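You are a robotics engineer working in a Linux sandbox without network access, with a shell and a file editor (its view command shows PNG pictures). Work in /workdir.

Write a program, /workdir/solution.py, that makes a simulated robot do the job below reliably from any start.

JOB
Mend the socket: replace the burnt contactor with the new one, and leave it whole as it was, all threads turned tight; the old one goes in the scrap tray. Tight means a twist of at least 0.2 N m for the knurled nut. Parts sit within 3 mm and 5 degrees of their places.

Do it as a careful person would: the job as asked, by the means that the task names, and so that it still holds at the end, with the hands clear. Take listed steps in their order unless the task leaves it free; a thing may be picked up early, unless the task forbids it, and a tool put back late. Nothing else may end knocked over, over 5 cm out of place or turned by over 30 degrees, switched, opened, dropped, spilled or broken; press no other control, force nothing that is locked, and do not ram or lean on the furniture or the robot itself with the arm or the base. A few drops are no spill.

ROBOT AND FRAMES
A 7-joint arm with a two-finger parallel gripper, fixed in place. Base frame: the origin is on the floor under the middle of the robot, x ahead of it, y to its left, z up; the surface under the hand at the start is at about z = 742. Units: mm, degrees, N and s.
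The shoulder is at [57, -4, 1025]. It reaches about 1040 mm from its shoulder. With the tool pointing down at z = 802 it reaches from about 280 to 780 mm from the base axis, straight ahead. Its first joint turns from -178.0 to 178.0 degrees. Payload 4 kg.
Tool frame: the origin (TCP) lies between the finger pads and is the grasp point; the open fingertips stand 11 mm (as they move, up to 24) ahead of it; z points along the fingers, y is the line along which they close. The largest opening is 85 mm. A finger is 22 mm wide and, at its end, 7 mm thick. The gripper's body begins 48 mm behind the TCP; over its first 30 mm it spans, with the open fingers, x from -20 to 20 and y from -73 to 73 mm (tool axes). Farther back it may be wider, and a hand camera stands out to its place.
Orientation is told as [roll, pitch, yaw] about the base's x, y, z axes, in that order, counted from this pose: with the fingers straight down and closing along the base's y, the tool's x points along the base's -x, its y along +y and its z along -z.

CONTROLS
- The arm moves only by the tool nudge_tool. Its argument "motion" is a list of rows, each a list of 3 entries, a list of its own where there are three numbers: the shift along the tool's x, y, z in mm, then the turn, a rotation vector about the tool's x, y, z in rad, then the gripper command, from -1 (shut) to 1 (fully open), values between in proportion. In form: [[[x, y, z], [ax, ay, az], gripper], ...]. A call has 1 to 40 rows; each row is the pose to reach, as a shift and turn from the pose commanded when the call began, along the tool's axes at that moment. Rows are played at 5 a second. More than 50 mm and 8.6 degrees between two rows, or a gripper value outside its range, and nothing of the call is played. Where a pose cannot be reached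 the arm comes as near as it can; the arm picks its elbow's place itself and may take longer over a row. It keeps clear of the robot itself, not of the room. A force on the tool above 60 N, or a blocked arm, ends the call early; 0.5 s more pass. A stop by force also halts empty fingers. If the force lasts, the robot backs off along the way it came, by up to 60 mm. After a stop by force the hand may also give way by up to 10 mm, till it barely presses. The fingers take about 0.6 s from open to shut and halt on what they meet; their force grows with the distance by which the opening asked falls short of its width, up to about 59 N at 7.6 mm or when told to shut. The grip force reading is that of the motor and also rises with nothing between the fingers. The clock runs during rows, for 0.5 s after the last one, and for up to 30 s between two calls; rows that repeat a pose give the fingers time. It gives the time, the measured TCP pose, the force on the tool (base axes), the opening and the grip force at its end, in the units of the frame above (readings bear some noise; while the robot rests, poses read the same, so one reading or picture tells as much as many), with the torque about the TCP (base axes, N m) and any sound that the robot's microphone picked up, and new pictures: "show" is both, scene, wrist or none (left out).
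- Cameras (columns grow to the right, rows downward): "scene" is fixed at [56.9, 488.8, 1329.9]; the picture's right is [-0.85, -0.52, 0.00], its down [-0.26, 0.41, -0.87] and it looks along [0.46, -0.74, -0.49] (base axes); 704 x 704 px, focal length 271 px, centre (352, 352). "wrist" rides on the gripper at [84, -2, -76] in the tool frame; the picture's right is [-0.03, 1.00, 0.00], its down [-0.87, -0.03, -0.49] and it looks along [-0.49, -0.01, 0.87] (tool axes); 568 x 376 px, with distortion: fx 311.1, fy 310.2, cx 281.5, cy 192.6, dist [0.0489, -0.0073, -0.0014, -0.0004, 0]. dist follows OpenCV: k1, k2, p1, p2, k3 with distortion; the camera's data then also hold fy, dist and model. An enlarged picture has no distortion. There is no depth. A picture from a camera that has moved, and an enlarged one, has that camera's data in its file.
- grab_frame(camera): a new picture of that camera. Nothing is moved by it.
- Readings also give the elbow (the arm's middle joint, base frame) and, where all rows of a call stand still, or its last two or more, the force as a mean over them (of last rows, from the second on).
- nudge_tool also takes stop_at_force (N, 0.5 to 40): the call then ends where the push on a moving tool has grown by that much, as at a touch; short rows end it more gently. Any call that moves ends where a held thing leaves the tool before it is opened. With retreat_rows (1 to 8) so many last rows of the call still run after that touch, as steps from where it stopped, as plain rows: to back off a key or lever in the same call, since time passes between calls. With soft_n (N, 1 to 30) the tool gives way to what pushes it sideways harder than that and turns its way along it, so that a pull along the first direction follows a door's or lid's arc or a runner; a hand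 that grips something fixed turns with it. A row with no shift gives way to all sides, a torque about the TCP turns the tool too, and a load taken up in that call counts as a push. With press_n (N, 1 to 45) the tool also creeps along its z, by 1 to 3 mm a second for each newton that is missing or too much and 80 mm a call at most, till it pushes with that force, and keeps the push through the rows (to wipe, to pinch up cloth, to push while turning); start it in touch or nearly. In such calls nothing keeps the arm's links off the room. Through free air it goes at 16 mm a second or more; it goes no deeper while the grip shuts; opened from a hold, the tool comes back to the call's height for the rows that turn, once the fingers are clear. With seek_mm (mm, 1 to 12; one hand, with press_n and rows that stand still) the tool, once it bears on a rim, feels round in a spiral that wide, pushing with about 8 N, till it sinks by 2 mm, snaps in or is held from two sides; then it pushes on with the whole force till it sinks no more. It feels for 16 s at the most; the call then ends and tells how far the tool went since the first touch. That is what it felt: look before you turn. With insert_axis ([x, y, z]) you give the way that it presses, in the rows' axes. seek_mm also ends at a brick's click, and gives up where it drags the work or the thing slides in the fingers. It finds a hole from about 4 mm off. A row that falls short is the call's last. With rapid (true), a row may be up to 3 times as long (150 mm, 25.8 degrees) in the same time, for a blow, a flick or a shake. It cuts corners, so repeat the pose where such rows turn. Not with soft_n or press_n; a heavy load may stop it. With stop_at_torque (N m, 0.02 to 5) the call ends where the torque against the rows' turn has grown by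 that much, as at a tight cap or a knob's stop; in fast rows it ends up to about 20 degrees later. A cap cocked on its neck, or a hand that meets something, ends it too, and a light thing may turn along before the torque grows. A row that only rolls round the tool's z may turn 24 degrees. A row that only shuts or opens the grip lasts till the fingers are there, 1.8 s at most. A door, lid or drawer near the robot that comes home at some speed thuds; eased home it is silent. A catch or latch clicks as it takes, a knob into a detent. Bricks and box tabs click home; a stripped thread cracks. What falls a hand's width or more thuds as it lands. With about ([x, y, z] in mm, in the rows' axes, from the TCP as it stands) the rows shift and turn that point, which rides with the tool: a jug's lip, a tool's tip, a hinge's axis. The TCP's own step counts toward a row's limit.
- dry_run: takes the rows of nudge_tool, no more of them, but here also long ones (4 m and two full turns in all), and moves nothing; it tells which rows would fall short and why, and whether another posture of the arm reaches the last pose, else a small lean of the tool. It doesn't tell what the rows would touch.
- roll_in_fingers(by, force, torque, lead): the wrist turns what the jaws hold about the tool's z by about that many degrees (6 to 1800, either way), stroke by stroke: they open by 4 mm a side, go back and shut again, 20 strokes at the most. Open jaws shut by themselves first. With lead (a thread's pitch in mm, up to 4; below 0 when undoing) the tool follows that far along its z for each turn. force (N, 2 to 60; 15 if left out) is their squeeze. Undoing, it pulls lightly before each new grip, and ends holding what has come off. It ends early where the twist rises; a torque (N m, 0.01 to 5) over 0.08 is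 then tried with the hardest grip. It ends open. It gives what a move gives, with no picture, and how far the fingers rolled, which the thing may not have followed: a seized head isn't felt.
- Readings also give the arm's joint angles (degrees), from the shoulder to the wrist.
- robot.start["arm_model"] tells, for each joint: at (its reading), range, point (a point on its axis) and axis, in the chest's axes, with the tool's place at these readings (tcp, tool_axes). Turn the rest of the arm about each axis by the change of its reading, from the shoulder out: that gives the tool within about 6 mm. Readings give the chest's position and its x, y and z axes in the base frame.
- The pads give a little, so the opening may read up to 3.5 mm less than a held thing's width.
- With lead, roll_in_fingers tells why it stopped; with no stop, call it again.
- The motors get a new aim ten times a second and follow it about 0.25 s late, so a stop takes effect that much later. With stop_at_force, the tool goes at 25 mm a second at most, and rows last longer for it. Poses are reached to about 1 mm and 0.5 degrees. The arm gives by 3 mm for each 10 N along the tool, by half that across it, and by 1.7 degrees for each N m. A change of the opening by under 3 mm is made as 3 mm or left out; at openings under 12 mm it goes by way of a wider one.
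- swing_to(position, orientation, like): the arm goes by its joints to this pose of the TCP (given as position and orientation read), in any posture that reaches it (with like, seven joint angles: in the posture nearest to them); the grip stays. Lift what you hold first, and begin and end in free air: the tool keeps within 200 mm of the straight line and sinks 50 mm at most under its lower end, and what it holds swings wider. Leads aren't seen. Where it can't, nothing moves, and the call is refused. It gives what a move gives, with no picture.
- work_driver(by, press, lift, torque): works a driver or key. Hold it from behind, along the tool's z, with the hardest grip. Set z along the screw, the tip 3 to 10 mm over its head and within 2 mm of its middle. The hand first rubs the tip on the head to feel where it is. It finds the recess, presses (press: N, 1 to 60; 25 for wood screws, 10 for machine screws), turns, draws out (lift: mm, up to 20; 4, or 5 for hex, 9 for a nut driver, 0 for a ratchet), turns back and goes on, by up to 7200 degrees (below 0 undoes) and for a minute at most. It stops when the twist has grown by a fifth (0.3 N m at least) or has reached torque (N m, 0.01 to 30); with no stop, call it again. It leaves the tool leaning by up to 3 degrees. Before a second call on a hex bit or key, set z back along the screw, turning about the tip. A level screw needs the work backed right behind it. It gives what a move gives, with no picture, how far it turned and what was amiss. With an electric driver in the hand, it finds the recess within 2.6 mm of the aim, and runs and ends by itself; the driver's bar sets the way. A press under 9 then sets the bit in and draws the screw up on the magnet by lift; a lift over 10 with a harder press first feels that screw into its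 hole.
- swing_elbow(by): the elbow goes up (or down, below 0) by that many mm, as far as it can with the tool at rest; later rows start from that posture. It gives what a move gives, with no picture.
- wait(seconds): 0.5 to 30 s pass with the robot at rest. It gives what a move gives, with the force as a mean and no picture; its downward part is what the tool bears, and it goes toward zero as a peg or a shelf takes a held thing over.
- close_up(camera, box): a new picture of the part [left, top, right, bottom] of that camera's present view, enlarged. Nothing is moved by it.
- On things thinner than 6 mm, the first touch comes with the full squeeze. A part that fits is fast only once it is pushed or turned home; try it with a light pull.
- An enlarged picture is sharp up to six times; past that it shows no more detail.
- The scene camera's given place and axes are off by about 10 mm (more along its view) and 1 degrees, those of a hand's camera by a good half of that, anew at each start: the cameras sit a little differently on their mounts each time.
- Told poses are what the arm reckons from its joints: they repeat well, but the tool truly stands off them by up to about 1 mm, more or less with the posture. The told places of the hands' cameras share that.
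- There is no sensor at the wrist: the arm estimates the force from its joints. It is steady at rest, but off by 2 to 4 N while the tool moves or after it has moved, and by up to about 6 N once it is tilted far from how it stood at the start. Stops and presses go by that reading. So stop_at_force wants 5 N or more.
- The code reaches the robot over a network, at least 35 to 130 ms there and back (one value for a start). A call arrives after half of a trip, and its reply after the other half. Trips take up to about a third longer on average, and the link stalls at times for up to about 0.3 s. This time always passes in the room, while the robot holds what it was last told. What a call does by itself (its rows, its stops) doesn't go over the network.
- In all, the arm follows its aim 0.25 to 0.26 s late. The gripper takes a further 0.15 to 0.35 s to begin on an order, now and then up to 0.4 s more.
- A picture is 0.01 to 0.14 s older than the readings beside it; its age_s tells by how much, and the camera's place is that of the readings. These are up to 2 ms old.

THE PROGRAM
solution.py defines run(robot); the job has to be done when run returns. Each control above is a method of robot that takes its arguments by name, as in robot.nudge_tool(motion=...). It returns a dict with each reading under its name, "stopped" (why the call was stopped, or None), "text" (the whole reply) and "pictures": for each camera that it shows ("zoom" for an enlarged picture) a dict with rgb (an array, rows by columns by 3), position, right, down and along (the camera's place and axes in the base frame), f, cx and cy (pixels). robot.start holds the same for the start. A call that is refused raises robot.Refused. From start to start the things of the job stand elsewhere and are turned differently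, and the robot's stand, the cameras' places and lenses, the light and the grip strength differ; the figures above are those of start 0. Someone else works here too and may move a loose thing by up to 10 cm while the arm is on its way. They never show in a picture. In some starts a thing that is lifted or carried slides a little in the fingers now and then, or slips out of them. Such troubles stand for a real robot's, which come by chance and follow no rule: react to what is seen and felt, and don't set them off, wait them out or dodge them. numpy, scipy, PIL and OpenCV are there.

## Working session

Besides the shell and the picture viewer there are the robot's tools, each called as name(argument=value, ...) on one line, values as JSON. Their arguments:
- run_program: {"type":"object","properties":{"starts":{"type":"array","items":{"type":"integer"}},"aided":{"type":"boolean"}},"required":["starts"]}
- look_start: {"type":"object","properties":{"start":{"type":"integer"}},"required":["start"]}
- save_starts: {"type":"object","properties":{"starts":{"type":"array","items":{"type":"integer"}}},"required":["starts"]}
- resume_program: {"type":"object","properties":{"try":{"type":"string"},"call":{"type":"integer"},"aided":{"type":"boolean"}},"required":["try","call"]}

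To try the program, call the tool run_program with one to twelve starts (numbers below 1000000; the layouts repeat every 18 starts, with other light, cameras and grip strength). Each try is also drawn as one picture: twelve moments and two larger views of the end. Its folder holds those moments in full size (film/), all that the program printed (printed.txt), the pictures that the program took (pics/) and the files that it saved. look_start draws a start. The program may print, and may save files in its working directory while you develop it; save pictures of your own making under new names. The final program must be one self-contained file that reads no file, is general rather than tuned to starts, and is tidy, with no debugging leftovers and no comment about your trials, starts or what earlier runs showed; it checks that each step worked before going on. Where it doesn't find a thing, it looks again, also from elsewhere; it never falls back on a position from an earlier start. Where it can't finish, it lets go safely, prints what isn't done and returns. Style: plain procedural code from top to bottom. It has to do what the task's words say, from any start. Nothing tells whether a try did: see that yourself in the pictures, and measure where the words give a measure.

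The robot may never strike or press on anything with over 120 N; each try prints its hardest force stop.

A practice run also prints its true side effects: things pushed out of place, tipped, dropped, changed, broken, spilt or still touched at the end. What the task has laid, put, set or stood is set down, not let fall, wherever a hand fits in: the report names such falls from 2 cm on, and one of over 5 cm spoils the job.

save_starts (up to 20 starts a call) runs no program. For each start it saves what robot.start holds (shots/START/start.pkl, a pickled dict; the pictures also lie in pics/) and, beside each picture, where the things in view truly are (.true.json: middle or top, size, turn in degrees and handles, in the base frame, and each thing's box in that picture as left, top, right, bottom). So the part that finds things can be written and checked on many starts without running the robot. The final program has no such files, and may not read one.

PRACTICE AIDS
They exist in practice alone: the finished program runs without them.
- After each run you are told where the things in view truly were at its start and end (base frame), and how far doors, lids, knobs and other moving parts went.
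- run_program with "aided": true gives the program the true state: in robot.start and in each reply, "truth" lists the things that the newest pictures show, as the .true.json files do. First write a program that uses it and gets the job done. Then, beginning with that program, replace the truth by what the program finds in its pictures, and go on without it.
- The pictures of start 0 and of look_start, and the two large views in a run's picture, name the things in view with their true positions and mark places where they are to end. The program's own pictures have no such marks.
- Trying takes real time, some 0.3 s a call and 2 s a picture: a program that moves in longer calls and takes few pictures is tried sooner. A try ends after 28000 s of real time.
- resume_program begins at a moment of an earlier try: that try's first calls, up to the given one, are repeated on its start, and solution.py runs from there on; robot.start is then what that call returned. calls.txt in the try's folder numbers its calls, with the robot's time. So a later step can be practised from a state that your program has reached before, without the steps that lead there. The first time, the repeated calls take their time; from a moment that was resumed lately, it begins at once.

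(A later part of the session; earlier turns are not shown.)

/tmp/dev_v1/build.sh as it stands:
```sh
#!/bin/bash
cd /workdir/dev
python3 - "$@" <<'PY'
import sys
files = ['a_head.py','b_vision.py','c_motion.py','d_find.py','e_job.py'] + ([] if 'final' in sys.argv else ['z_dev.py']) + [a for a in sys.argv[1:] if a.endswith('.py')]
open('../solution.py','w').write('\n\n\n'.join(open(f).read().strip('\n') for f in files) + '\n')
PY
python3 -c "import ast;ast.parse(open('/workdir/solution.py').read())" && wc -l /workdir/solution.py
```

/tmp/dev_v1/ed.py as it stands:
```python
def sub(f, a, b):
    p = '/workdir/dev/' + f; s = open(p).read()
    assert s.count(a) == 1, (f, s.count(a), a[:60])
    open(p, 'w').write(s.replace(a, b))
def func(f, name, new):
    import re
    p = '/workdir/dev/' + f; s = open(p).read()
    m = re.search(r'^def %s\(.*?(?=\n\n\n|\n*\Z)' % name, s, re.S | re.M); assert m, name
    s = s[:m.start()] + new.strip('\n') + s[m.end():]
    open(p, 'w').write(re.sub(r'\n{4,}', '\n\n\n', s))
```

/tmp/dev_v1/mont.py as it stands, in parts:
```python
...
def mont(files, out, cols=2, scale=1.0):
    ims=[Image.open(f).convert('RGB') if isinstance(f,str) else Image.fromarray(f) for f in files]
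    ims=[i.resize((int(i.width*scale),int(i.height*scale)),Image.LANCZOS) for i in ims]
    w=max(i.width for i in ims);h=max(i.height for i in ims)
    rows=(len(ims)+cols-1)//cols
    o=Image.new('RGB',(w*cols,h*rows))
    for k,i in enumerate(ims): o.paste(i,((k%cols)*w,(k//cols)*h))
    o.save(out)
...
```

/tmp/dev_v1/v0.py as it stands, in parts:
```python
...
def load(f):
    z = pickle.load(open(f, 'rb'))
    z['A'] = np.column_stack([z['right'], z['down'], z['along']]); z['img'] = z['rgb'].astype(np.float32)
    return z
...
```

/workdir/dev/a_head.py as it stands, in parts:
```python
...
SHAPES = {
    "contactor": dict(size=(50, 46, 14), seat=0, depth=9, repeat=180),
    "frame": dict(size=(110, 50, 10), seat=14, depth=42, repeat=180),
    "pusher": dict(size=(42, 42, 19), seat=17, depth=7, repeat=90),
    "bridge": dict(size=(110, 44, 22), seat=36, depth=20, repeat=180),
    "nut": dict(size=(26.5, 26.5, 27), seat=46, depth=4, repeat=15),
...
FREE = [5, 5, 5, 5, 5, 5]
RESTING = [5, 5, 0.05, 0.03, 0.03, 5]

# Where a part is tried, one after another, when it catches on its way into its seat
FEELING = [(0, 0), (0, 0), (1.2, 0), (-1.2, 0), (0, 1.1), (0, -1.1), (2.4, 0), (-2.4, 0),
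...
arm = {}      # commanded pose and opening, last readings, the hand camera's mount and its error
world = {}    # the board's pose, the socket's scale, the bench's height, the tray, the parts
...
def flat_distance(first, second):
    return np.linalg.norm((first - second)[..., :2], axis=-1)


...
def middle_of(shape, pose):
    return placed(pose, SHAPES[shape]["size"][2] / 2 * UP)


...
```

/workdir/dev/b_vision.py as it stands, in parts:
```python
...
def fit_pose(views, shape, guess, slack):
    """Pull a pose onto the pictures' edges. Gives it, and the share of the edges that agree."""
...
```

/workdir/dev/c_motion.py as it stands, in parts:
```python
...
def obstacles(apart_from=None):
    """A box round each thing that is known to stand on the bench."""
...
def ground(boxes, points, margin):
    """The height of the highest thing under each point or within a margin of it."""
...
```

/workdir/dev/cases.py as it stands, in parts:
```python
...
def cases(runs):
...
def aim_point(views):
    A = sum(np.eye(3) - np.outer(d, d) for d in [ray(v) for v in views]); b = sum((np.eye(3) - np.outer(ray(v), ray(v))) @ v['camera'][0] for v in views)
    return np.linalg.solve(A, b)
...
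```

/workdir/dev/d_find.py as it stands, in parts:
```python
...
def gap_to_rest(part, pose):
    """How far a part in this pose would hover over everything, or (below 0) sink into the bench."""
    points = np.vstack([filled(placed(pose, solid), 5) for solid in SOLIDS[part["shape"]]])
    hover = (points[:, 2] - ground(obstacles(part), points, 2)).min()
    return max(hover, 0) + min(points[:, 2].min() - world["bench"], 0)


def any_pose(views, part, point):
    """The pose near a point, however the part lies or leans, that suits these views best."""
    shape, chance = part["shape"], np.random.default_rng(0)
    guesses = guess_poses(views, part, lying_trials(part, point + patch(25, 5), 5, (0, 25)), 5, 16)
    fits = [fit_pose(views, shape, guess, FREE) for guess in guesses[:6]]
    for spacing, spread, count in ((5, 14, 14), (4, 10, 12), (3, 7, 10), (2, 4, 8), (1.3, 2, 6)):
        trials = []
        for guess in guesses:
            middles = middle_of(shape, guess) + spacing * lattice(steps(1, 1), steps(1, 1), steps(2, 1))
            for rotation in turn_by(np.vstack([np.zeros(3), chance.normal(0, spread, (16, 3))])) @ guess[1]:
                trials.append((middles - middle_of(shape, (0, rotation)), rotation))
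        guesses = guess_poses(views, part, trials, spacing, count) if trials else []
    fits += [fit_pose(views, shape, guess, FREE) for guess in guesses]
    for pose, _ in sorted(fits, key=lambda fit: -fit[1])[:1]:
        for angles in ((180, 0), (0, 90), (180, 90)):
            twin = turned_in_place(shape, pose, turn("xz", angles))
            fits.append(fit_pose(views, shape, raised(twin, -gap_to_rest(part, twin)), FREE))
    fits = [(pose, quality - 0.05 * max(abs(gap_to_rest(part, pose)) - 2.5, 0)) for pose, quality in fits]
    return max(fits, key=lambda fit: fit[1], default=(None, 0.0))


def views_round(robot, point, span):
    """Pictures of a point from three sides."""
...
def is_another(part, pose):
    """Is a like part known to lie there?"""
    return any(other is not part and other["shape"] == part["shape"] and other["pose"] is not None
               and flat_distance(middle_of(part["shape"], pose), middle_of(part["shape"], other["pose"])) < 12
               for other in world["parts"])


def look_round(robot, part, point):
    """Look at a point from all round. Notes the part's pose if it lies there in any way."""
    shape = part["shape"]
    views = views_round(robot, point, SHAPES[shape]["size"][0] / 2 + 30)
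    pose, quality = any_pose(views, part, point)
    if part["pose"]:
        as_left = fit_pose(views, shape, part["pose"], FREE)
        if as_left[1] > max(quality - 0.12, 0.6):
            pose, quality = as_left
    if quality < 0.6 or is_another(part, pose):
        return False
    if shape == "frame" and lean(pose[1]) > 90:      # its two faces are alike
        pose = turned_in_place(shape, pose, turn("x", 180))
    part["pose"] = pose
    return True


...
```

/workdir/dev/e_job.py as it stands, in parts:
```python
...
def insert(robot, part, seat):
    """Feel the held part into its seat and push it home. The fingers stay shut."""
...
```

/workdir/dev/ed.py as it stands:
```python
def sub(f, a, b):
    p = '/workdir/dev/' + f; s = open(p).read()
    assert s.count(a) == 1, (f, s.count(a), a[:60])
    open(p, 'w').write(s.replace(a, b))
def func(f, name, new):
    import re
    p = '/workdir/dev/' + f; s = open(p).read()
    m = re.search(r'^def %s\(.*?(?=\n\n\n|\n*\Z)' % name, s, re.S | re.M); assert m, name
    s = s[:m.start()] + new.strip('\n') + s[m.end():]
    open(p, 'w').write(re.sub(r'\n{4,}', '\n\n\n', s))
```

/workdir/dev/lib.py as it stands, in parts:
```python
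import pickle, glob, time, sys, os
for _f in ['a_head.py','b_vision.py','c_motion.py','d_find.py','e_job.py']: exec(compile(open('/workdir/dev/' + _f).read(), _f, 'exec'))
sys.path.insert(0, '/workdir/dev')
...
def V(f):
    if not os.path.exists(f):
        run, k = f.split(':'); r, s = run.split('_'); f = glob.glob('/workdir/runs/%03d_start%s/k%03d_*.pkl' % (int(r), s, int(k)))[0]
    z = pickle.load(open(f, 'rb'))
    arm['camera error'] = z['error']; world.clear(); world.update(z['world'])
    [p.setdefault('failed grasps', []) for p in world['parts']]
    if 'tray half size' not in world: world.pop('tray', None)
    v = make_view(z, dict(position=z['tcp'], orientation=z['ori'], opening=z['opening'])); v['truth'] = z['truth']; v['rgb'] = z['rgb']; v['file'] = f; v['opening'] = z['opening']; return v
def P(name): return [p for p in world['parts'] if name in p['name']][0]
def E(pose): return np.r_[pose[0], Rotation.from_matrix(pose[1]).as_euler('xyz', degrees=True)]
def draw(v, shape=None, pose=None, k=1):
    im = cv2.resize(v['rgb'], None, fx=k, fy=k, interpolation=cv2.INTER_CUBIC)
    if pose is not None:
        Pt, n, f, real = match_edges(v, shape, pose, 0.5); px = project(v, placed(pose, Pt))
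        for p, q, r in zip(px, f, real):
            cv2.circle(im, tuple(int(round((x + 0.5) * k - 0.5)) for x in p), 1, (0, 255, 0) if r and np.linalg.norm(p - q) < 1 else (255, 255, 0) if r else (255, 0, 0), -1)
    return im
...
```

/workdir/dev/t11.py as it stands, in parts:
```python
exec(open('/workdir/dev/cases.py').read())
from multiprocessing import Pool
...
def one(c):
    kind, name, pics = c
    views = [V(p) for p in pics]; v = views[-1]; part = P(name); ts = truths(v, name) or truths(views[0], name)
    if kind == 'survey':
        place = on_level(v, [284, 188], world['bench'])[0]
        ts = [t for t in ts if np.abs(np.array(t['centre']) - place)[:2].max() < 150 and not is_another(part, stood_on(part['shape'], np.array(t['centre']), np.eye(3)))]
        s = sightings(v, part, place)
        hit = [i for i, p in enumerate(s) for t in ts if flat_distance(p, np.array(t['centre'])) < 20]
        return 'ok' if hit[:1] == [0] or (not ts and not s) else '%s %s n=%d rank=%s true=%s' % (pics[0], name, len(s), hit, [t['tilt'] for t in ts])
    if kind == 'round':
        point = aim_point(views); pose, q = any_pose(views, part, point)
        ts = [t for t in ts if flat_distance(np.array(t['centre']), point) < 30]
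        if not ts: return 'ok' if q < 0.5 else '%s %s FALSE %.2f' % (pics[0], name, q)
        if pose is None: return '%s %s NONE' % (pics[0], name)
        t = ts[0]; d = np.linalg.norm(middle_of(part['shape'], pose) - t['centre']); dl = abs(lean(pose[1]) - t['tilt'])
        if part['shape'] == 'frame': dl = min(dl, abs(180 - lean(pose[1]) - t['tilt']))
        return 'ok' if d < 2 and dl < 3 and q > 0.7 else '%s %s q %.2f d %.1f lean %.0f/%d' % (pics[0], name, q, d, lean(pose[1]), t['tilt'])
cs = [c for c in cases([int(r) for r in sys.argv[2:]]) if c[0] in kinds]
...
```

View /tmp/m.png

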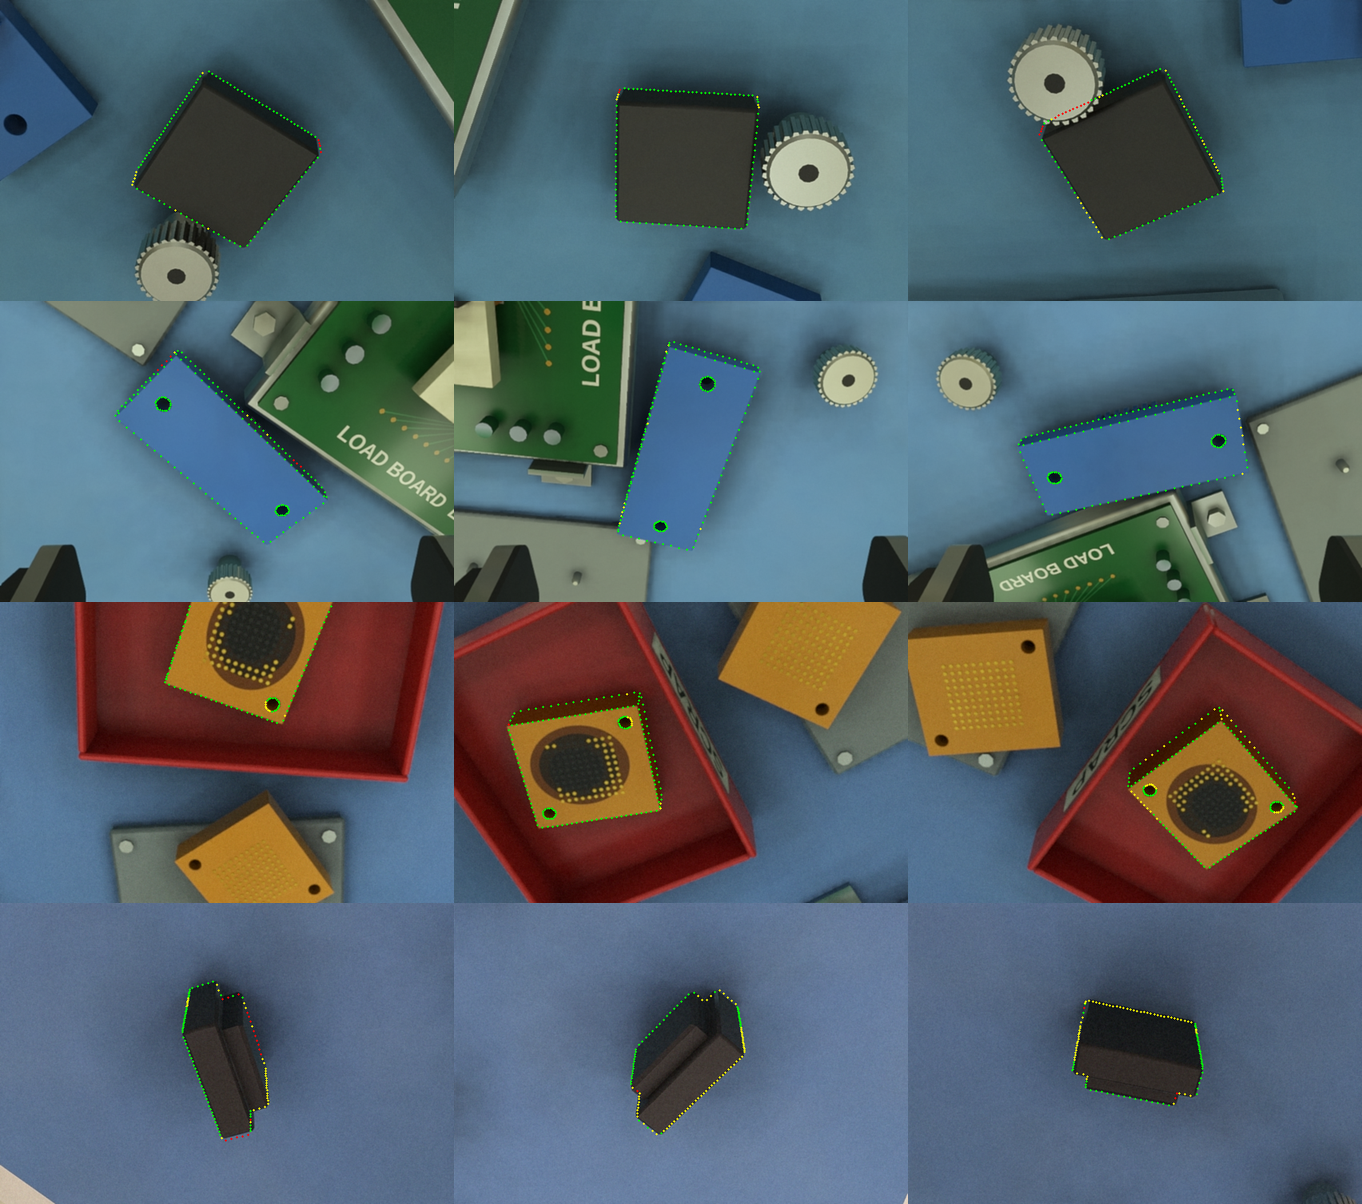

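```bash
cd /workdir/dev; cat > /tmp/e.py <<'EOF'
import sys; sys.path.insert(0, '/workdir/dev')
from ed import *
sub('d_find.py', '''    hover = (points[:, 2] - ground(obstacles(part), points, 2)).min()
    return max(hover, 0) + min(points[:, 2].min() - world["bench"], 0)
''', '''    return min(np.abs(points[:, 2] - ground(obstacles(part), points, 2)).min(), points[:, 2].min() - world["bench"])


def rate_pose(views, part, pose):
    """How well a pose suits several views, each of which may be a little off, and the ground."""
    agreement = np.mean([fit_pose([view], part["shape"], pose, NUDGED)[1] for view in views])
    return agreement - 0.05 * max(abs(gap_to_rest(part, pose)) - 2.5, 0)
''')
sub('d_find.py', '''    fits = [(pose, quality - 0.05 * max(abs(gap_to_rest(part, pose)) - 2.5, 0)) for pose, quality in fits]
    return max(fits, key=lambda fit: fit[1], default=(None, 0.0))''', '''    return max([(pose, rate_pose(views, part, pose)) for pose, _ in fits], key=lambda fit: fit[1], default=(None, 0.0))''')
sub('d_find.py', '''    fits += [fit_pose(views, shape, guess, FREE) for guess in guesses]
    for pose, _ in sorted(fits, key=lambda fit: -fit[1])[:1]:
''', '''    fits = sorted(fits + [fit_pose(views, shape, guess, FREE) for guess in guesses], key=lambda fit: -fit[1])[:5]
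    for pose, _ in fits[:1]:
''')
sub('d_find.py', '''        as_left = fit_pose(views, shape, part["pose"], FREE)
        if as_left[1] > max(quality - 0.12, 0.6):
            pose, quality = as_left
''', '''        as_left, _ = fit_pose(views, shape, part["pose"], FREE)
        if rate_pose(views, part, as_left) > max(quality - 0.06, 0.6):
            pose, quality = as_left, 1.0
''')
sub('a_head.py', '''RESTING = [5, 5, 0.05, 0.03, 0.03, 5]
''', '''RESTING = [5, 5, 0.05, 0.03, 0.03, 5]
NUDGED = [0.2, 0.2, 0.05, 0.03, 0.03, 0.03]
''')
EOF
python3 /tmp/e.py; sed -i 's/flat_distance(np.array(t\[.centre.\]), point) < 30\]/flat_distance(np.array(t["centre"]), point) < 60]/; s/and q > 0.7 else/and q > 0.8 else/; s/if q < 0.5 else/if q < 0.45 else/' t11.py; sed -i "s/^TN = .*/TN = {'left nut': 'knurled nut', 'right nut': 'knurled nut', 'new contactor': 'contactor', 'finned bridge': 'bridge'}/" cases.py; python3 - <<'EOF'
import pickle,glob
z=pickle.load(open(glob.glob('/workdir/runs/015_start0/k001*')[0],'rb')); print([t['name'] for t in z['truth']])
EOF
(time python3 t11.py round 12 15) 2>&1 | tail -40
```

```text
['contactor', 'guide frame', 'pusher block', 'finned bridge', 'knurled nut', 'knurled nut', 'burnt contactor', 'scrap', 'scrap tray', 'leaflet']
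56 ok of 86
12_1:10 new contactor q 0.78 d 0.6 lean 0/0
12_8:10 new contactor q 0.99 d 2.0 lean 0/0
15_0:23 finned bridge FALSE 0.95
15_0:27 finned bridge FALSE 0.94
15_0:36 finned bridge FALSE 0.98
15_0:40 finned bridge FALSE 0.98
15_0:49 finned bridge FALSE 0.94
15_0:76 burnt contactor FALSE 0.98
15_0:105 finned bridge FALSE 0.97
15_13:67 guide frame FALSE 0.98
15_2:23 left nut q 0.78 d 1.4 lean 2/0
15_2:30 left nut q 0.50 d 19.9 lean 84/0
15_2:33 left nut q 0.43 d 17.7 lean 78/0
15_2:37 left nut q 0.80 d 0.6 lean 179/180
15_3:33 guide frame FALSE 0.95
15_3:57 burnt contactor FALSE 0.94
15_3:62 burnt contactor FALSE 0.99
15_3:67 burnt contactor FALSE 0.99
15_3:77 burnt contactor FALSE 0.98
15_3:82 burnt contactor FALSE 0.97
15_3:87 burnt contactor FALSE 0.99
15_3:97 burnt contactor FALSE 0.99
15_5:19 left nut FALSE 0.86
15_5:23 left nut FALSE 0.85
15_6:11 new contactor q 0.78 d 0.5 lean 0/0
15_6:46 pusher block q 0.71 d 0.7 lean 90/90
15_6:95 left nut FALSE 0.46
15_6:113 left nut q 0.79 d 1.4 lean 90/90
15_9:10 new contactor q 0.79 d 1.3 lean 0/0
15_9:45 burnt contactor q 0.71 d 3.5 lean 179/0

real	3m15.455s
user	6m23.998s
sys	0m3.154s
```

```bash
cd /workdir/dev; sed -i "s/, 'finned bridge': 'bridge'//" cases.py; cat > t12.py <<'EOF'
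exec(open('/workdir/dev/cases.py').read())
ims = []
_r = rate_pose
def rate_pose(views, part, pose):
    q = _r(views, part, pose); print('   ', middle_of(part['shape'], pose), E(pose)[3:], '%.2f' % q, ['%.2f' % fit_pose([v], part['shape'], pose, NUDGED)[1] for v in views], ['%.2f' % fit_pose([v], part['shape'], pose, FREE)[1] for v in views]); return q
for a in sys.argv[1:]:
    tag, k, name = a.split(':'); k = int(k)
    views = [V('%s:%d' % (tag, k + i)) for i in range(3)]; part = P(name); point = aim_point(views)
    pose, q = any_pose(views, part, point)
    print(tag, k, 'aim', point, 'fit', middle_of(part['shape'], pose), E(pose)[3:], q, 'gap', gap_to_rest(part, pose), 'bench', world['bench'], world['scale'], arm['camera error'])
    print([(t['name'], t.get('centre'), t.get('tilt')) for v in views[:1] for t in v['truth'] if part['shape'][:3] in t['name'] ])
    ims += [draw(v, part['shape'], pose) for v in views]
mont(ims, '/tmp/m.png', 3, 0.8)
EOF
python3 t12.py 15_9:45:burnt 15_2:30:left
```

```text
    [766.7  -60.11 752.57] [179.45   0.01  69.17] 0.71 ['0.83', '0.66', '0.64'] ['0.84', '0.68', '0.64']
    [766.7  -60.18 752.38] [179.6    0.46  69.1 ] 0.71 ['0.83', '0.68', '0.62'] ['0.84', '0.68', '0.63']
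    [766.67 -61.29 750.14] [179.65   6.78  68.24] 0.54 ['0.58', '0.68', '0.35'] ['0.87', '0.70', '0.63']
    [766.69 -61.17 750.27] [179.88   6.11  68.26] 0.54 ['0.58', '0.65', '0.39'] ['0.87', '0.69', '0.65']
    [766.62 -61.37 750.14] [-179.64    6.35   67.88] 0.51 ['0.53', '0.63', '0.37'] ['0.83', '0.68', '0.63']
    [766.7  -60.14 752.53] [-0.62  0.09 69.23] 0.51 ['0.52', '0.51', '0.49'] ['0.44', '0.51', '0.53']
    [767.51 -60.81 749.06] [179.83  -2.54 -20.84] 0.28 ['0.27', '0.38', '0.19'] ['0.49', '0.49', '0.30']
    [767.7  -62.28 752.02] [  0.4   -3.03 -22.03] 0.57 ['0.59', '0.70', '0.42'] ['1.00', '0.97', '0.98']
15_9 45 aim [728.93 -54.69 769.82] fit [766.7  -60.11 752.57] [179.45   0.01  69.17] 0.7114353143102338 gap 0.07952032035632328 bench 741.8660790125259 1.0016588214827702 [ 4.46 -5.58 -2.35 -0.09  0.38 -0.29]
[('contactor', [672.0, -65.0, 756.0], 0), ('burnt contactor', [768.0, -63.0, 754.0], 0)]
    [579.93 281.01 811.26] [83.78 25.09  4.94] 0.50 ['0.50', '0.41', '0.60'] ['0.51', '0.42', '0.59']
    [577.7  281.37 817.13] [84.48 15.49  6.14] 0.47 ['0.49', '0.25', '0.66'] ['0.49', '0.33', '0.65']
    [579.14 280.65 808.26] [83.77 24.25  5.17] 0.46 ['0.50', '0.36', '0.51'] ['0.50', '0.38', '0.55']
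    [578.91 281.54 818.28] [85.05 11.63  5.96] 0.49 ['0.52', '0.30', '0.66'] ['0.51', '0.33', '0.66']
    [576.52 281.4  819.82] [84.86 13.94  4.75] 0.48 ['0.48', '0.25', '0.71'] ['0.49', '0.25', '0.65']
    [580.5  281.18 810.62] [-97.01  21.88   4.37] 0.31 ['0.00', '0.36', '0.58'] ['0.49', '0.35', '0.63']
    [580.04 281.15 811.  ] [ 74.1  -66.53  21.61] 0.40 ['0.23', '0.39', '0.58'] ['0.50', '0.43', '0.62']
    [580.48 281.16 810.54] [-106.87  -66.91   22.65] 0.37 ['0.19', '0.35', '0.58'] ['0.46', '0.36', '0.58']
15_2 30 aim [541.14 267.48 779.03] fit [579.93 281.01 811.26] [83.78 25.09  4.94] 0.5041267737689548 gap 0.01833725347080417 bench 739.9942101928361 1.0401509878989816 [-2.25  4.25 10.59  0.06  0.63  0.13]
[('knurled nut', [298.0, 283.0, 754.0], 180), ('knurled nut', [577.0, 268.0, 826.0], 0)]
```

View /tmp/m.png

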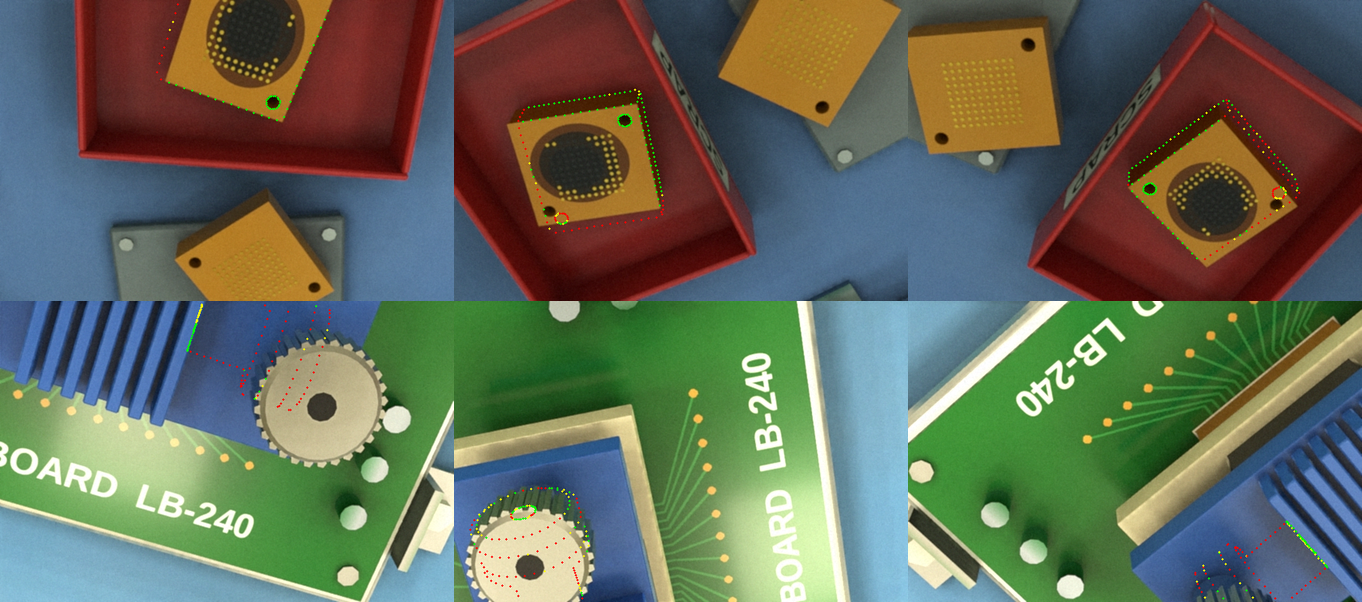

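```bash
cd /workdir/dev; cat > /tmp/e.py <<'EOF'
import sys; sys.path.insert(0, '/workdir/dev')
from ed import *
sub('d_find.py', '''    return max([(pose, rate_pose(views, part, pose)) for pose, _ in fits], key=lambda fit: fit[1], default=(None, 0.0))''',
'''    poses = [fit_pose(views, shape, pose, FREE)[0] for pose, _ in fits]
    return max([(pose, rate_pose(views, part, pose)) for pose in poses], key=lambda fit: fit[1], default=(None, 0.0))''')
sub('d_find.py', '''    views = views_round(robot, point, SHAPES[shape]["size"][0] / 2 + 30)
    pose, quality = any_pose(views, part, point)
''', '''    for _ in range(2):
        views = views_round(robot, point, SHAPES[shape]["size"][0] / 2 + 30)
        pose, quality = any_pose(views, part, point)
        if quality < 0.5 or is_another(part, pose) or flat_distance(middle_of(shape, pose), point) < 20:
            break
        point = middle_of(shape, pose)
''')
EOF
python3 /tmp/e.py; ./build.sh chaos.py
```

```text
1679 /workdir/solution.py
```

run_program(starts=[2,3,9,10,11,12,15,16], aided=true)

```text
start 2: the program ran to its end; ended at 1242 s after 671 calls; force stops 0; side effects: none; picture: runs/016_start2/film.png
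truly, at the start (base frame, mm): contactor middle [546.0, 34.0, 754.0], turned -38.0 degrees; guide frame middle [572.0, 313.0, 783.0], turned -83.0 degrees; pusher block middle [572.0, 313.0, 791.0], turned -83.0 degrees; finned bridge middle [572.0, 313.0, 812.0], turned -83.0 degrees; knurled nut middle [567.0, 357.0, 825.0], turned -83.0 degrees; knurled nut middle [577.0, 268.0, 826.0], turned 81.0 degrees; burnt contactor middle [572.0, 313.0, 771.0], turned -83.0 degrees; scrap top [688.0, 89.0, 744.0], turned -75.0 degrees
truly, at the end (base frame, mm): guide frame middle [573.0, 313.0, 783.0], turned -84.0 degrees; finned bridge middle [573.0, 313.0, 812.0], turned -83.0 degrees; knurled nut middle [567.0, 357.0, 825.0], turned 132.0 degrees; knurled nut middle [577.0, 268.0, 825.0], turned -58.0 degrees; burnt contactor middle [689.0, 89.0, 751.0], turned 23.0 degrees; scrap top [688.0, 89.0, 744.0], turned -75.0 degrees; scrap tray middle [688.0, 89.0, 754.0], turned -75.0 degrees; leaflet middle [895.0, 301.0, 863.0], turned -88.0 degrees

start 3: the program ran to its end; ended at 1108 s after 534 calls; force stops 0; side effects: none; picture: runs/016_start3/film.png
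truly, at the start (base frame, mm): contactor middle [511.0, 208.0, 749.0], turned -80.0 degrees; guide frame middle [671.0, 256.0, 782.0], turned -95.0 degrees; pusher block middle [671.0, 256.0, 789.0], turned -95.0 degrees; finned bridge middle [671.0, 256.0, 808.0], turned -95.0 degrees; knurled nut middle [674.0, 297.0, 822.0], turned 7.0 degrees; knurled nut middle [667.0, 214.0, 820.0], turned -95.0 degrees; burnt contactor middle [671.0, 256.0, 770.0], turned -95.0 degrees; scrap top [732.0, 18.0, 746.0], turned -104.0 degrees
truly, at the end (base frame, mm): 
Stopped: the burnt contactor could not be taken. Not done: put the burnt contactor in the scrap tray; fit the new contactor; refit the guide frame; refit the pusher block; refit the bridge; start the left nut; start the right nut; run the right nut down; run the left nut down; tighten the nuts.

start 9: the program ran to its end; ended at 2452 s after 1119 calls; force stops 0; side effects: none; picture: runs/016_start9/film.png
truly, at the start (base frame, mm): contactor middle [672.0, -65.0, 756.0], turned -146.0 degrees; guide frame middle [670.0, 176.0, 784.0], turned -88.0 degrees; pusher block middle [670.0, 176.0, 792.0], turned -88.0 degrees; finned bridge middle [670.0, 176.0, 812.0], turned -88.0 degrees; knurled nut middle [668.0, 219.0, 826.0], turned 41.0 degrees; knurled nut middle [671.0, 133.0, 826.0], turned -124.0 degrees; burnt contactor middle [670.0, 176.0, 772.0], turned -88.0 degrees; scrap top [768.0, -65.0, 747.0], turned -95.0 degrees
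truly, at the end (base frame, mm): contactor middle [670.0, 176.0, 772.0], turned -88.0 degrees; guide frame middle [670.0, 176.0, 784.0], turned -88.0 degrees; pusher block middle [670.0, 176.0, 792.0], turned -87.0 degrees; finned bridge middle [670.0, 175.0, 812.0], turned 92.0 degrees; knurled nut middle [668.0, 219.0, 831.0], turned 1.0 degrees; knurled nut middle [175.0, 43.0, 59.0], turned 43.0 degrees; burnt contactor middle [769.0, -64.0, 754.0], turned -20.0 degrees; scrap top [768.0, -65.0, 747.0], turned -95.0 degrees
Stopped: the right nut is nowhere in sight. Not done: start the right nut; run the right nut down; run the left nut down; tighten the nuts.

start 10: the program ran to its end; ended at 677 s after 351 calls; force stops 0; side effects: none; picture: runs/016_start10/film.png
truly, at the start (base frame, mm): contactor middle [465.0, 184.0, 757.0], turned -90.0 degrees; guide frame middle [590.0, 325.0, 791.0], turned -84.0 degrees; pusher block middle [590.0, 325.0, 799.0], turned -84.0 degrees; finned bridge middle [590.0, 325.0, 820.0], turned -84.0 degrees; knurled nut middle [585.0, 369.0, 832.0], turned -84.0 degrees; knurled nut middle [595.0, 282.0, 832.0], turned -84.0 degrees; burnt contactor middle [590.0, 325.0, 779.0], turned -84.0 degrees; scrap top [697.0, 89.0, 754.0], turned -64.0 degrees
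truly, at the end (base frame, mm): contactor middle [465.0, 184.0, 757.0], turned -90.0 degrees; guide frame middle [308.0, 334.0, 755.0], turned -84.0 degrees; pusher block middle [308.0, 573.0, 760.0], turned -84.0 degrees; finned bridge middle [391.0, 441.0, 761.0], turned -84.0 degrees; knurled nut middle [400.0, 331.0, 764.0], turned 52.0 degrees; knurled nut middle [352.0, 240.0, 764.0], turned 76.0 degrees; burnt contactor middle [702.0, 69.0, 761.0], turned -73.0 degrees; scrap top [697.0, 89.0, 754.0], turned -64.0 degrees; scrap tray middle [697.0, 89.0, 764.0], turned -64.0 degrees; leaflet middle [869.0, 266.0, 880.0], turned -81.0 degrees
Stopped: the burnt contactor lies where the fingers cannot get at it. Not done: put the burnt contactor in the scrap tray; fit the new contactor; refit the guide frame; refit the pusher block; refit the bridge; start the left nut; start the right nut; run the right nut down; run the left nut down; tighten the nuts.

start 11: the program ran to its end; ended at 1263 s after 715 calls; force stops 0; side effects: none; picture: runs/016_start11/film.png
truly, at the start (base frame, mm): contactor middle [308.0, -361.0, 746.0], turned 167.0 degrees; guide frame middle [393.0, -527.0, 781.0], turned -180.0 degrees; pusher block middle [393.0, -527.0, 789.0], turned -180.0 degrees; finned bridge middle [393.0, -527.0, 810.0], turned -180.0 degrees; knurled nut middle [438.0, -527.0, 824.0], turned 46.0 degrees; knurled nut middle [349.0, -527.0, 823.0], turned -180.0 degrees; burnt contactor middle [393.0, -527.0, 768.0], turned -180.0 degrees; scrap top [152.0, -642.0, 742.0], turned 174.0 degrees; scrap tray middle [152.0, -642.0, 753.0], turned 174.0 degrees
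truly, at the end (base frame, mm): contactor middle [393.0, -527.0, 769.0], turned -180.0 degrees; guide frame middle [394.0, -527.0, 781.0], turned -180.0 degrees; pusher block middle [393.0, -527.0, 789.0], turned -90.0 degrees; finned bridge middle [393.0, -527.0, 810.0], turned -179.0 degrees; knurled nut middle [438.0, -527.0, 823.0], turned 17.0 degrees; knurled nut middle [349.0, -527.0, 823.0], turned 2.0 degrees; burnt contactor middle [151.0, -643.0, 750.0], turned -97.0 degrees; scrap top [152.0, -642.0, 742.0], turned 174.0 degrees; leaflet middle [409.0, -815.0, 881.0], turned -176.0 degrees; scrap tray middle [152.0, -642.0, 753.0], turned 174.0 degrees

start 12: the program ran to its end; ended at 748 s after 381 calls; force stops 0; side effects: none; picture: runs/016_start12/film.png
truly, at the start (base frame, mm): contactor middle [586.0, 155.0, 751.0], turned 4.0 degrees; guide frame middle [619.0, 341.0, 779.0], turned -94.0 degrees; pusher block middle [619.0, 341.0, 786.0], turned -94.0 degrees; finned bridge middle [619.0, 341.0, 806.0], turned -94.0 degrees; knurled nut middle [623.0, 384.0, 819.0], turned -94.0 degrees; knurled nut middle [616.0, 299.0, 819.0], turned -94.0 degrees; burnt contactor middle [619.0, 341.0, 767.0], turned -94.0 degrees; scrap top [703.0, 107.0, 742.0], turned -81.0 degrees
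truly, at the end (base frame, mm): contactor middle [586.0, 155.0, 751.0], turned 4.0 degrees; guide frame middle [514.0, 407.0, 743.0], turned -91.0 degrees; pusher block middle [395.0, 197.0, 747.0], turned -94.0 degrees; finned bridge middle [449.0, 509.0, 749.0], turned -95.0 degrees; knurled nut middle [451.0, 398.0, 751.0], turned 65.0 degrees; knurled nut middle [437.0, 294.0, 751.0], turned -6.0 degrees; burnt contactor middle [619.0, 341.0, 767.0], turned -94.0 degrees; scrap top [703.0, 107.0, 742.0], turned -81.0 degrees
Stopped: the guide frame lies where the fingers cannot get at it. Not done: take off the guide frame; put the burnt contactor in the scrap tray; fit the new contactor; refit the guide frame; refit the pusher block; refit the bridge; start the left nut; start the right nut; run the right nut down; run the left nut down; tighten the nuts.

start 15: the program ran to its end; ended at 1585 s after 827 calls; force stops 0; side effects: none; picture: runs/016_start15/film.png
truly, at the start (base frame, mm): contactor middle [426.0, -119.0, 743.0], turned 64.0 degrees; guide frame middle [633.0, 138.0, 777.0], turned -96.0 degrees; pusher block middle [633.0, 138.0, 784.0], turned -96.0 degrees; finned bridge middle [633.0, 138.0, 804.0], turned -96.0 degrees; knurled nut middle [638.0, 180.0, 817.0], turned -92.0 degrees; knurled nut middle [629.0, 96.0, 818.0], turned -116.0 degrees; burnt contactor middle [633.0, 138.0, 765.0], turned -96.0 degrees; scrap top [714.0, -114.0, 740.0], turned -94.0 degrees; scrap tray middle [714.0, -114.0, 750.0], turned -94.0 degrees
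truly, at the end (base frame, mm): contactor middle [634.0, 138.0, 765.0], turned 84.0 degrees; guide frame middle [633.0, 138.0, 777.0], turned -96.0 degrees; pusher block middle [633.0, 138.0, 784.0], turned 174.0 degrees; finned bridge middle [633.0, 138.0, 804.0], turned -97.0 degrees; knurled nut middle [638.0, 180.0, 816.0], turned 149.0 degrees; knurled nut middle [629.0, 96.0, 816.0], turned -50.0 degrees; burnt contactor middle [714.0, -115.0, 747.0], turned 5.0 degrees; scrap top [714.0, -114.0, 740.0], turned -94.0 degrees; scrap tray middle [714.0, -114.0, 750.0], turned -94.0 degrees; leaflet middle [927.0, 87.0, 862.0], turned -86.0 degrees

start 16: the program ran to its end; ended at 1391 s after 747 calls; force stops 0; side effects: none; picture: runs/016_start16/film.png
truly, at the start (base frame, mm): contactor middle [493.0, 220.0, 745.0], turned -37.0 degrees; guide frame middle [617.0, 271.0, 778.0], turned -94.0 degrees; pusher block middle [617.0, 271.0, 786.0], turned -94.0 degrees; finned bridge middle [617.0, 271.0, 806.0], turned -94.0 degrees; knurled nut middle [620.0, 312.0, 819.0], turned -176.0 degrees; knurled nut middle [614.0, 229.0, 819.0], turned -138.0 degrees; burnt contactor middle [617.0, 271.0, 767.0], turned -94.0 degrees; scrap top [702.0, 39.0, 742.0], turned -107.0 degrees
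truly, at the end (base frame, mm): contactor middle [617.0, 271.0, 767.0], turned -94.0 degrees; guide frame middle [617.0, 270.0, 778.0], turned -94.0 degrees; pusher block middle [617.0, 270.0, 786.0], turned -94.0 degrees; finned bridge middle [617.0, 270.0, 806.0], turned -94.0 degrees; knurled nut middle [620.0, 313.0, 818.0], turned -155.0 degrees; knurled nut middle [614.0, 229.0, 818.0], turned -179.0 degrees; burnt contactor middle [701.0, 39.0, 749.0], turned -17.0 degrees; scrap top [702.0, 39.0, 742.0], turned -107.0 degrees; scrap tray middle [702.0, 39.0, 753.0], turned -107.0 degrees; leaflet middle [910.0, 330.0, 863.0], turned -107.0 degrees
```

```bash
cd /workdir; dev/S 16; ls runs/016_start10 | tail -8;  ls runs/016_start12 | tail -8; ls runs/016_start3 | tail -8
```

```text
2 : S2 0°q.83 | 188:toss-left S2 90°q.87 | 249:drop-left S3 89°q.78 | 297:drop-left S3 91°q.85 | 666:drop-guide S2 0°q.98 | 743:toss-guide S3 0°q.91 | 884:drop-left 890:!take OK
3 : S1 0°q.99 | 301:SLIP-right S1 0°q.87 | 382:drop-finned S1 0°q.94 | 447:drop-finned S1 0°q.95 | 534:drop-pusher S3 0°q.92 | 576:drop-pusher 582:!take | 627:SLIP-guide 633:!take | 679:toss-burnt S3 180°q.92 729:!take 180°q.93 764:!take 180°q.96 801:!take 180°q.96 839:!take 180°q.96 871:!take 180°q.96 906:!take 179°q.95 940:!take 180°q.96 971:!take 180°q.96 1007:!take 180°q.96 1040:!take 180°q.96 1075:!take 180°q.96 1107:!take : the burnt contactor could not be taken. Not done: put the burnt cont
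9 : S2 0°q.80 | 300:SLIP-right S3 180°q.83 90°q.82 | 456:drop-finned S3 180°q.92 | 513:SLIP-finned S2 180°q.98 580:!take 131°q.28 S1 180°q.95 110°q.11 S1 0°q.92 | 923:toss-guide S3 0°q.89 1052:!see_part 89°q.80 90°q.85 90°q.74 | 1176:drop-left 1182:!set_down S3 0°q.82 1263:!see_part 67°q.80 66°q.86 | 1328:drop-right 1335:!set_down S3 68°q.76 | 1378:drop-right S3 90°q.80 | 1429:drop-right S3 90°q.76 | 1509:toss-right S3 0°q.56 103°q.37 76°q.19 S3 81°q.37 76°q.40 S2 0°q.75 S3 95°q.16 61°q.18 87°q.16 S3 75°q.33 158°q.11 79°q.37 S3 79°q.35 102°q.28 78°q.22 S3 84°q.34 86°q.12 S3 79°q.18 77°q.13 102°q.18 S3 88°q.30 145°q.11 S3 80°q.11 95°q.24 95°q.19 S3 91°q.30 S1 163°q.17 S1 108°q.13 S3 114°q.15 72°q : the right nut is nowhere in sight. Not done: start the right nut; ru
10 : S3 0°q.97 0°q.98 | 367:drop-finned 374:!take | 382:drop-finned 392:!take | 402:drop-finned S2 1°q.89 | 512:drop-guide S3 0°q.99 | 588:SLIP-burnt S3 1°q.98 | 638:drop-burnt S3 0°q.95 669:!plan : the burnt contactor lies where the fingers cannot get at it. Not don
11 : S1 0°q.96 | 182:drop-left 188:!set_down S2 0°q.85 | 398:drop-finned 404:!set_down S1 0°q.94 | 452:drop-finned 458:!take | 467:SLIP-finned 472:!take | 633:drop-guide 640:!take | 649:drop-guide 656:!take | 701:drop-pusher S1 1°q.83 740:!take | 782:drop-finned 788:!take 824:!see_part 90°q.81 90°q.85 | 909:drop-left 916:!take OK
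12 : S2 0°q.87 | 215:toss-left S3 90°q.87 | 294:drop-left 301:!take 304:!see_part 179°q.84 | 336:SLIP-left 341:!take 180°q.87 90°q.83 | 683:toss-guide 694:!take 696:!see_part 139°q.24 S3 0°q.97 740:!plan : the guide frame lies where the fingers cannot get at it. Not done: t
15 : S2 0°q.97 | 290:toss-right S3 180°q.85 90°q.82 | 423:drop-right 431:!take | 504:toss-pusher S1 180°q.91 | 556:drop-pusher 563:!set_down S2 91°q.68 | 605:SLIP-pusher S2 1°q.89 | 783:SLIP-guide S2 0°q.89 857:ins-guide-x2 | 978:toss-right S3 91°q.30 0°q.85 84°q.37 S3 180°q.86 89°q.89 | 1172:drop-right 1178:!set_down S3 0°q.88 1238:ins-right-x2 OK
16 : S2 0°q.99 | 406:drop-guide 413:!take | 456:drop-burnt 462:!take | 504:drop-new S3 0°q.98 603:ins-guide-x3 | 724:drop-right S3 154°q.35 95°q.35 18°q.34 S3 86°q.27 175°q.31 93°q.28 S3 179°q.87 89°q.87 | 1003:drop-right S3 90°q.89 OK
k059_views_round.pkl
k060_views_round.pkl
k061_views_round.pkl
log.txt
pics
printed.txt
solution.py
states.pkl
k063_views_round.pkl
k064_views_round.pkl
k065_views_round.pkl
log.txt
pics
printed.txt
solution.py
states.pkl
k096_views_round.pkl
k097_views_round.pkl
k098_views_round.pkl
log.txt
pics
printed.txt
solution.py
states.pkl
```

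```bash
cd /workdir; python3 dev/lib.py 3 0.8 16_10:59 16_10:60 16_10:61 16_12:63 16_12:64 16_12:65 16_3:96 16_3:97 16_3:98; dev/C 16_3 700 770 | grep -v PIC | tail -42
```

```text
701.9  1 [721.2,107.9,928.4] [0.1,0.1,-170.9] F [-0.5,-0.4,2.7] op 85.2 0.0
702.6  16 [720.6,89.3,927.4] [-0.1,0.1,69.1] F [-2.0,0.0,0.7] op 85.2 0.0
706.4  1 [720.2,89.0,927.3] [-0.1,0.1,68.9] F [-1.5,1.1,0.0] op 85.2 0.0
707.2  31 [710.1,115.3,928.3] [0.2,0.0,-50.8] F [-1.5,0.6,1.9] op 85.2 0.1
714.0  1 [710.1,114.9,927.9] [0.2,0.0,-51.0] F [-1.4,0.7,1.9] op 85.2 0.0
714.7 < any_pose (<[736.4 95.5 754.5] T[0.2 -0.1 -129.7]>,0.92) pose=None cpu 3
714.7 < locate pose=<[736.4 95.5 754.5] T[0.2 -0.1 -129.7]>
714.7 < plan_grasp cost 1320 sq False op 56 <[736.7 95.9 768.9] T[-0.2 -29.9 50.4]> pose=<[736.4 95.5 754.5] T[0.2 -0.1 -129.7]>
714.7  1 [710.1,114.9,927.9] [0.2,0.0,-51.1] F [-1.4,0.7,1.9] op 55.9 0.0
719.5  38 [712.4,99.0,884.1] [0.1,-11.3,-150.7] F [-0.1,0.3,1.5] op 55.9 0.0 out of reach,approached as far as the arm can: row 16 (row 16: joint 4 at its end (1 is 
723.6  1 [713.0,99.2,881.5] [0.1,-11.3,-150.7] F [-1.4,0.5,0.9] op 55.9 0.1
724.4  11 {9} [703.9,94.9,828.0] [0.1,-11.3,-150.7] F [-0.2,0.9,1.6] op 55.9 0.1
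727.1  6 [713.1,99.6,881.3] [0.2,-11.2,-150.7] F [-1.6,0.6,0.6] op 55.9 0.1
728.8 < take False pose=<[736.4 95.5 754.5] T[0.2 -0.1 -129.7]>
728.8 > locate burnt contactor
728.8  22 [677.2,67.3,963.8] [12.4,-13.8,-15.8] F [-0.3,0.3,1.2] op 55.9 0.1
734.1  1 [677.0,67.7,963.2] [12.4,-13.8,-15.8] F [-0.3,0.3,1.2] op 55.9 0.1
734.8  1 [677.0,67.7,963.2] [12.4,-13.7,-15.9] F [-0.3,0.3,1.2] op 85.2 0.0
735.9  17 [680.8,86.0,966.5] [6.2,17.6,-133.6] F [0.6,0.8,0.1] op 85.2 0.1
740.0  1 [681.5,85.7,967.7] [6.2,17.6,-133.4] F [0.8,1.1,-0.2] op 85.2 0.1
740.7  31 [678.4,74.0,965.2] [11.7,-14.4,-13.8] F [-1.4,-1.3,0.8] op 85.2 0.0 out of reach,approached as far as the arm can: row 17 (row 17: joint 1,3,7 at its end (
744.8  1 [678.3,74.2,965.0] [11.7,-14.3,-13.9] F [-1.4,-1.2,0.8] op 85.2 0.1
745.5 < any_pose (<[736.5 95.8 754. ] T[0.3 0.1 -129.7]>,0.93) pose=<[736.4 95.5 754.5] T[0.2 -0.1 -129.7]> cpu 3
745.5 < locate pose=<[736.5 95.8 754. ] T[0.3 0.1 -129.7]>
745.5 < plan_grasp cost 1320 sq False op 56 <[736.8 96.2 768.4] T[-0.4 -30.1 50.5]> pose=<[736.5 95.8 754. ] T[0.3 0.1 -129.7]>
745.5  1 [678.3,74.2,965.0] [11.7,-14.3,-13.9] F [-1.4,-1.2,0.8] op 55.9 0.2
750.2  37 [720.7,61.3,880.1] [-21.0,-36.5,101.6] F [0.3,-1.3,0.0] op 55.9 0.0
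758.2  1 [721.5,61.9,878.1] [-21.0,-36.5,101.5] F [-0.1,-0.6,-0.9] op 55.9 0.1
758.9  12 {9} [734.8,95.9,836.3] [-21.0,-36.5,101.5] F [-1.6,0.4,0.4] op 55.9 0.1
762.1  6 [721.3,61.5,878.0] [-21.0,-36.4,101.5] F [0.5,1.2,0.9] op 55.9 0.0
763.9 < take False pose=<[736.5 95.8 754. ] T[0.3 0.1 -129.7]>
763.9 > locate burnt contactor
763.9  22 [684.4,68.6,966.5] [7.0,16.8,-131.1] F [0.2,1.5,0.9] op 55.9 0.0
768.8  1 [684.3,68.6,965.6] [7.0,16.7,-131.2] F [0.3,1.2,0.9] op 55.9 0.2
769.5  1 [684.3,68.6,965.6] [7.0,16.7,-131.2] F [0.2,1.2,0.9] op 85.2 0.0
```

View /tmp/m.png

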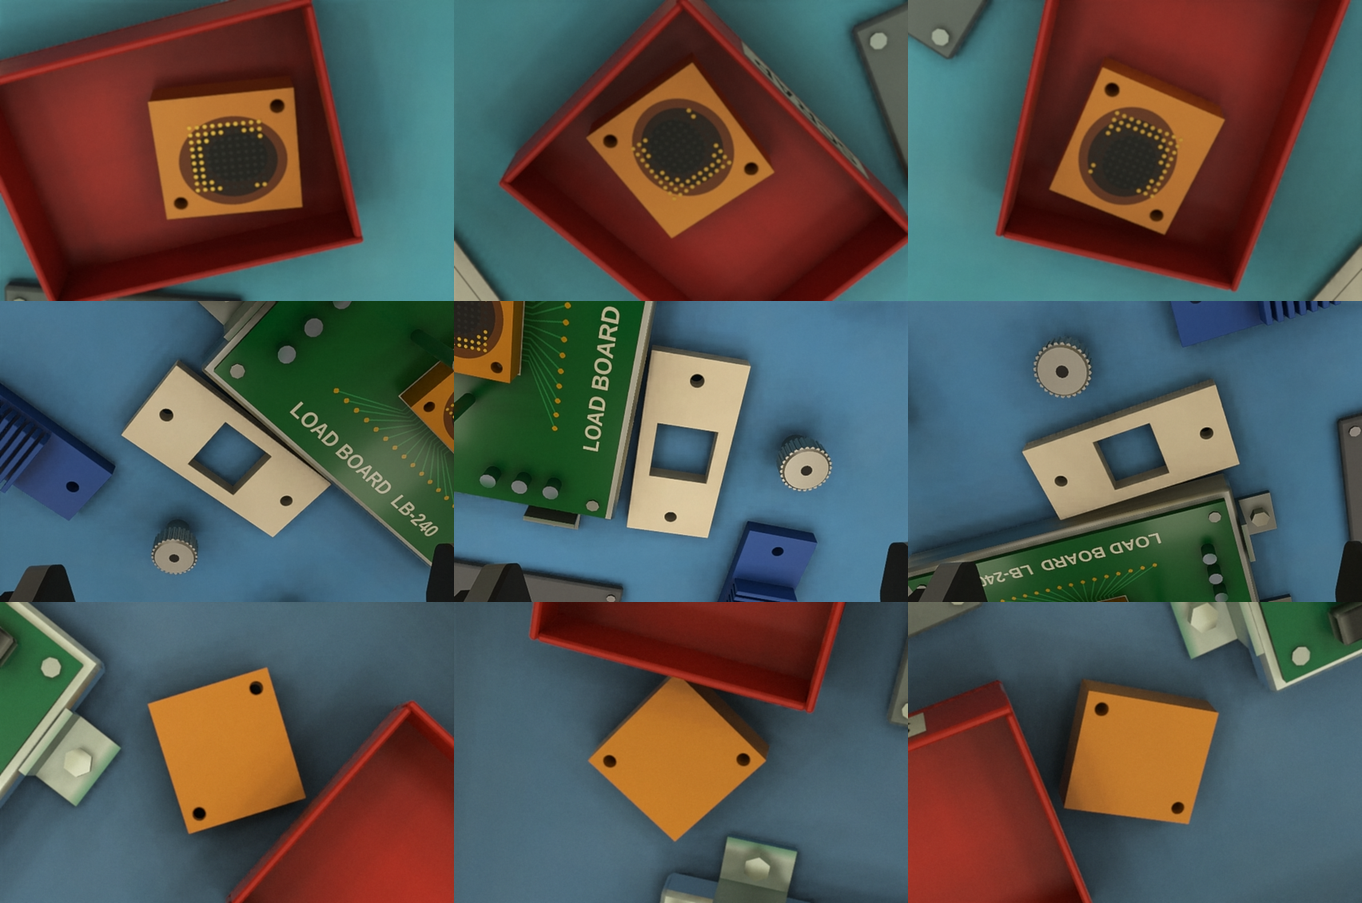

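```bash
cd /workdir; grep -h "out of reach" runs/016_start3/log.txt | head -3 | cut -c150-700; grep -l "out of reach" runs/01[2-6]*/log.txt; cat runs/01[2-6]*/log.txt | grep -o "J3,7 .*" | sed -E 's/J3,7 \[[-0-9, ]+\] ?//; s/[-0-9.]+/N/g' | sort | uniq -c | sort -rn | cut -c1-260 | head -30
```

```text
d as far as the arm can: row 16 (row 16: joint 4 at its end (1 is at the shoulder); short by 2.0 mm and 5.0 degrees)
hed as far as the arm can: row 17 (row 17: joint 1, 3, 7 at its end (1 is at the shoulder); short by 2.0 mm and 6.0 degrees)
ed as far as the arm can: row 1 (row 1: joint 1, 3, 7 at its end (1 is at the shoulder); short by 10.0 mm and 2.0 degrees)
runs/016_start15/log.txt
runs/016_start3/log.txt
  10251 
    294 stopped in row N: TOUCH
     43 stopped in row N: the torque grew by the amount asked; the commanded pose is now the measured one
     14 stopped in row N: the held thing left the tool; the commanded pose is now the measured one
      2 out of reach, approached as far as the arm can: row N (row N: joint N, N, N at its end (N is at the shoulder); short by N mm and N degrees)
      1 out of reach, approached as far as the arm can: row N (row N: joint N, N at its end (N is at the shoulder); short by N mm and N degrees)
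      1 out of reach, approached as far as the arm can: row N (row N: joint N at its end (N is at the shoulder); short by N mm and N degrees)
```

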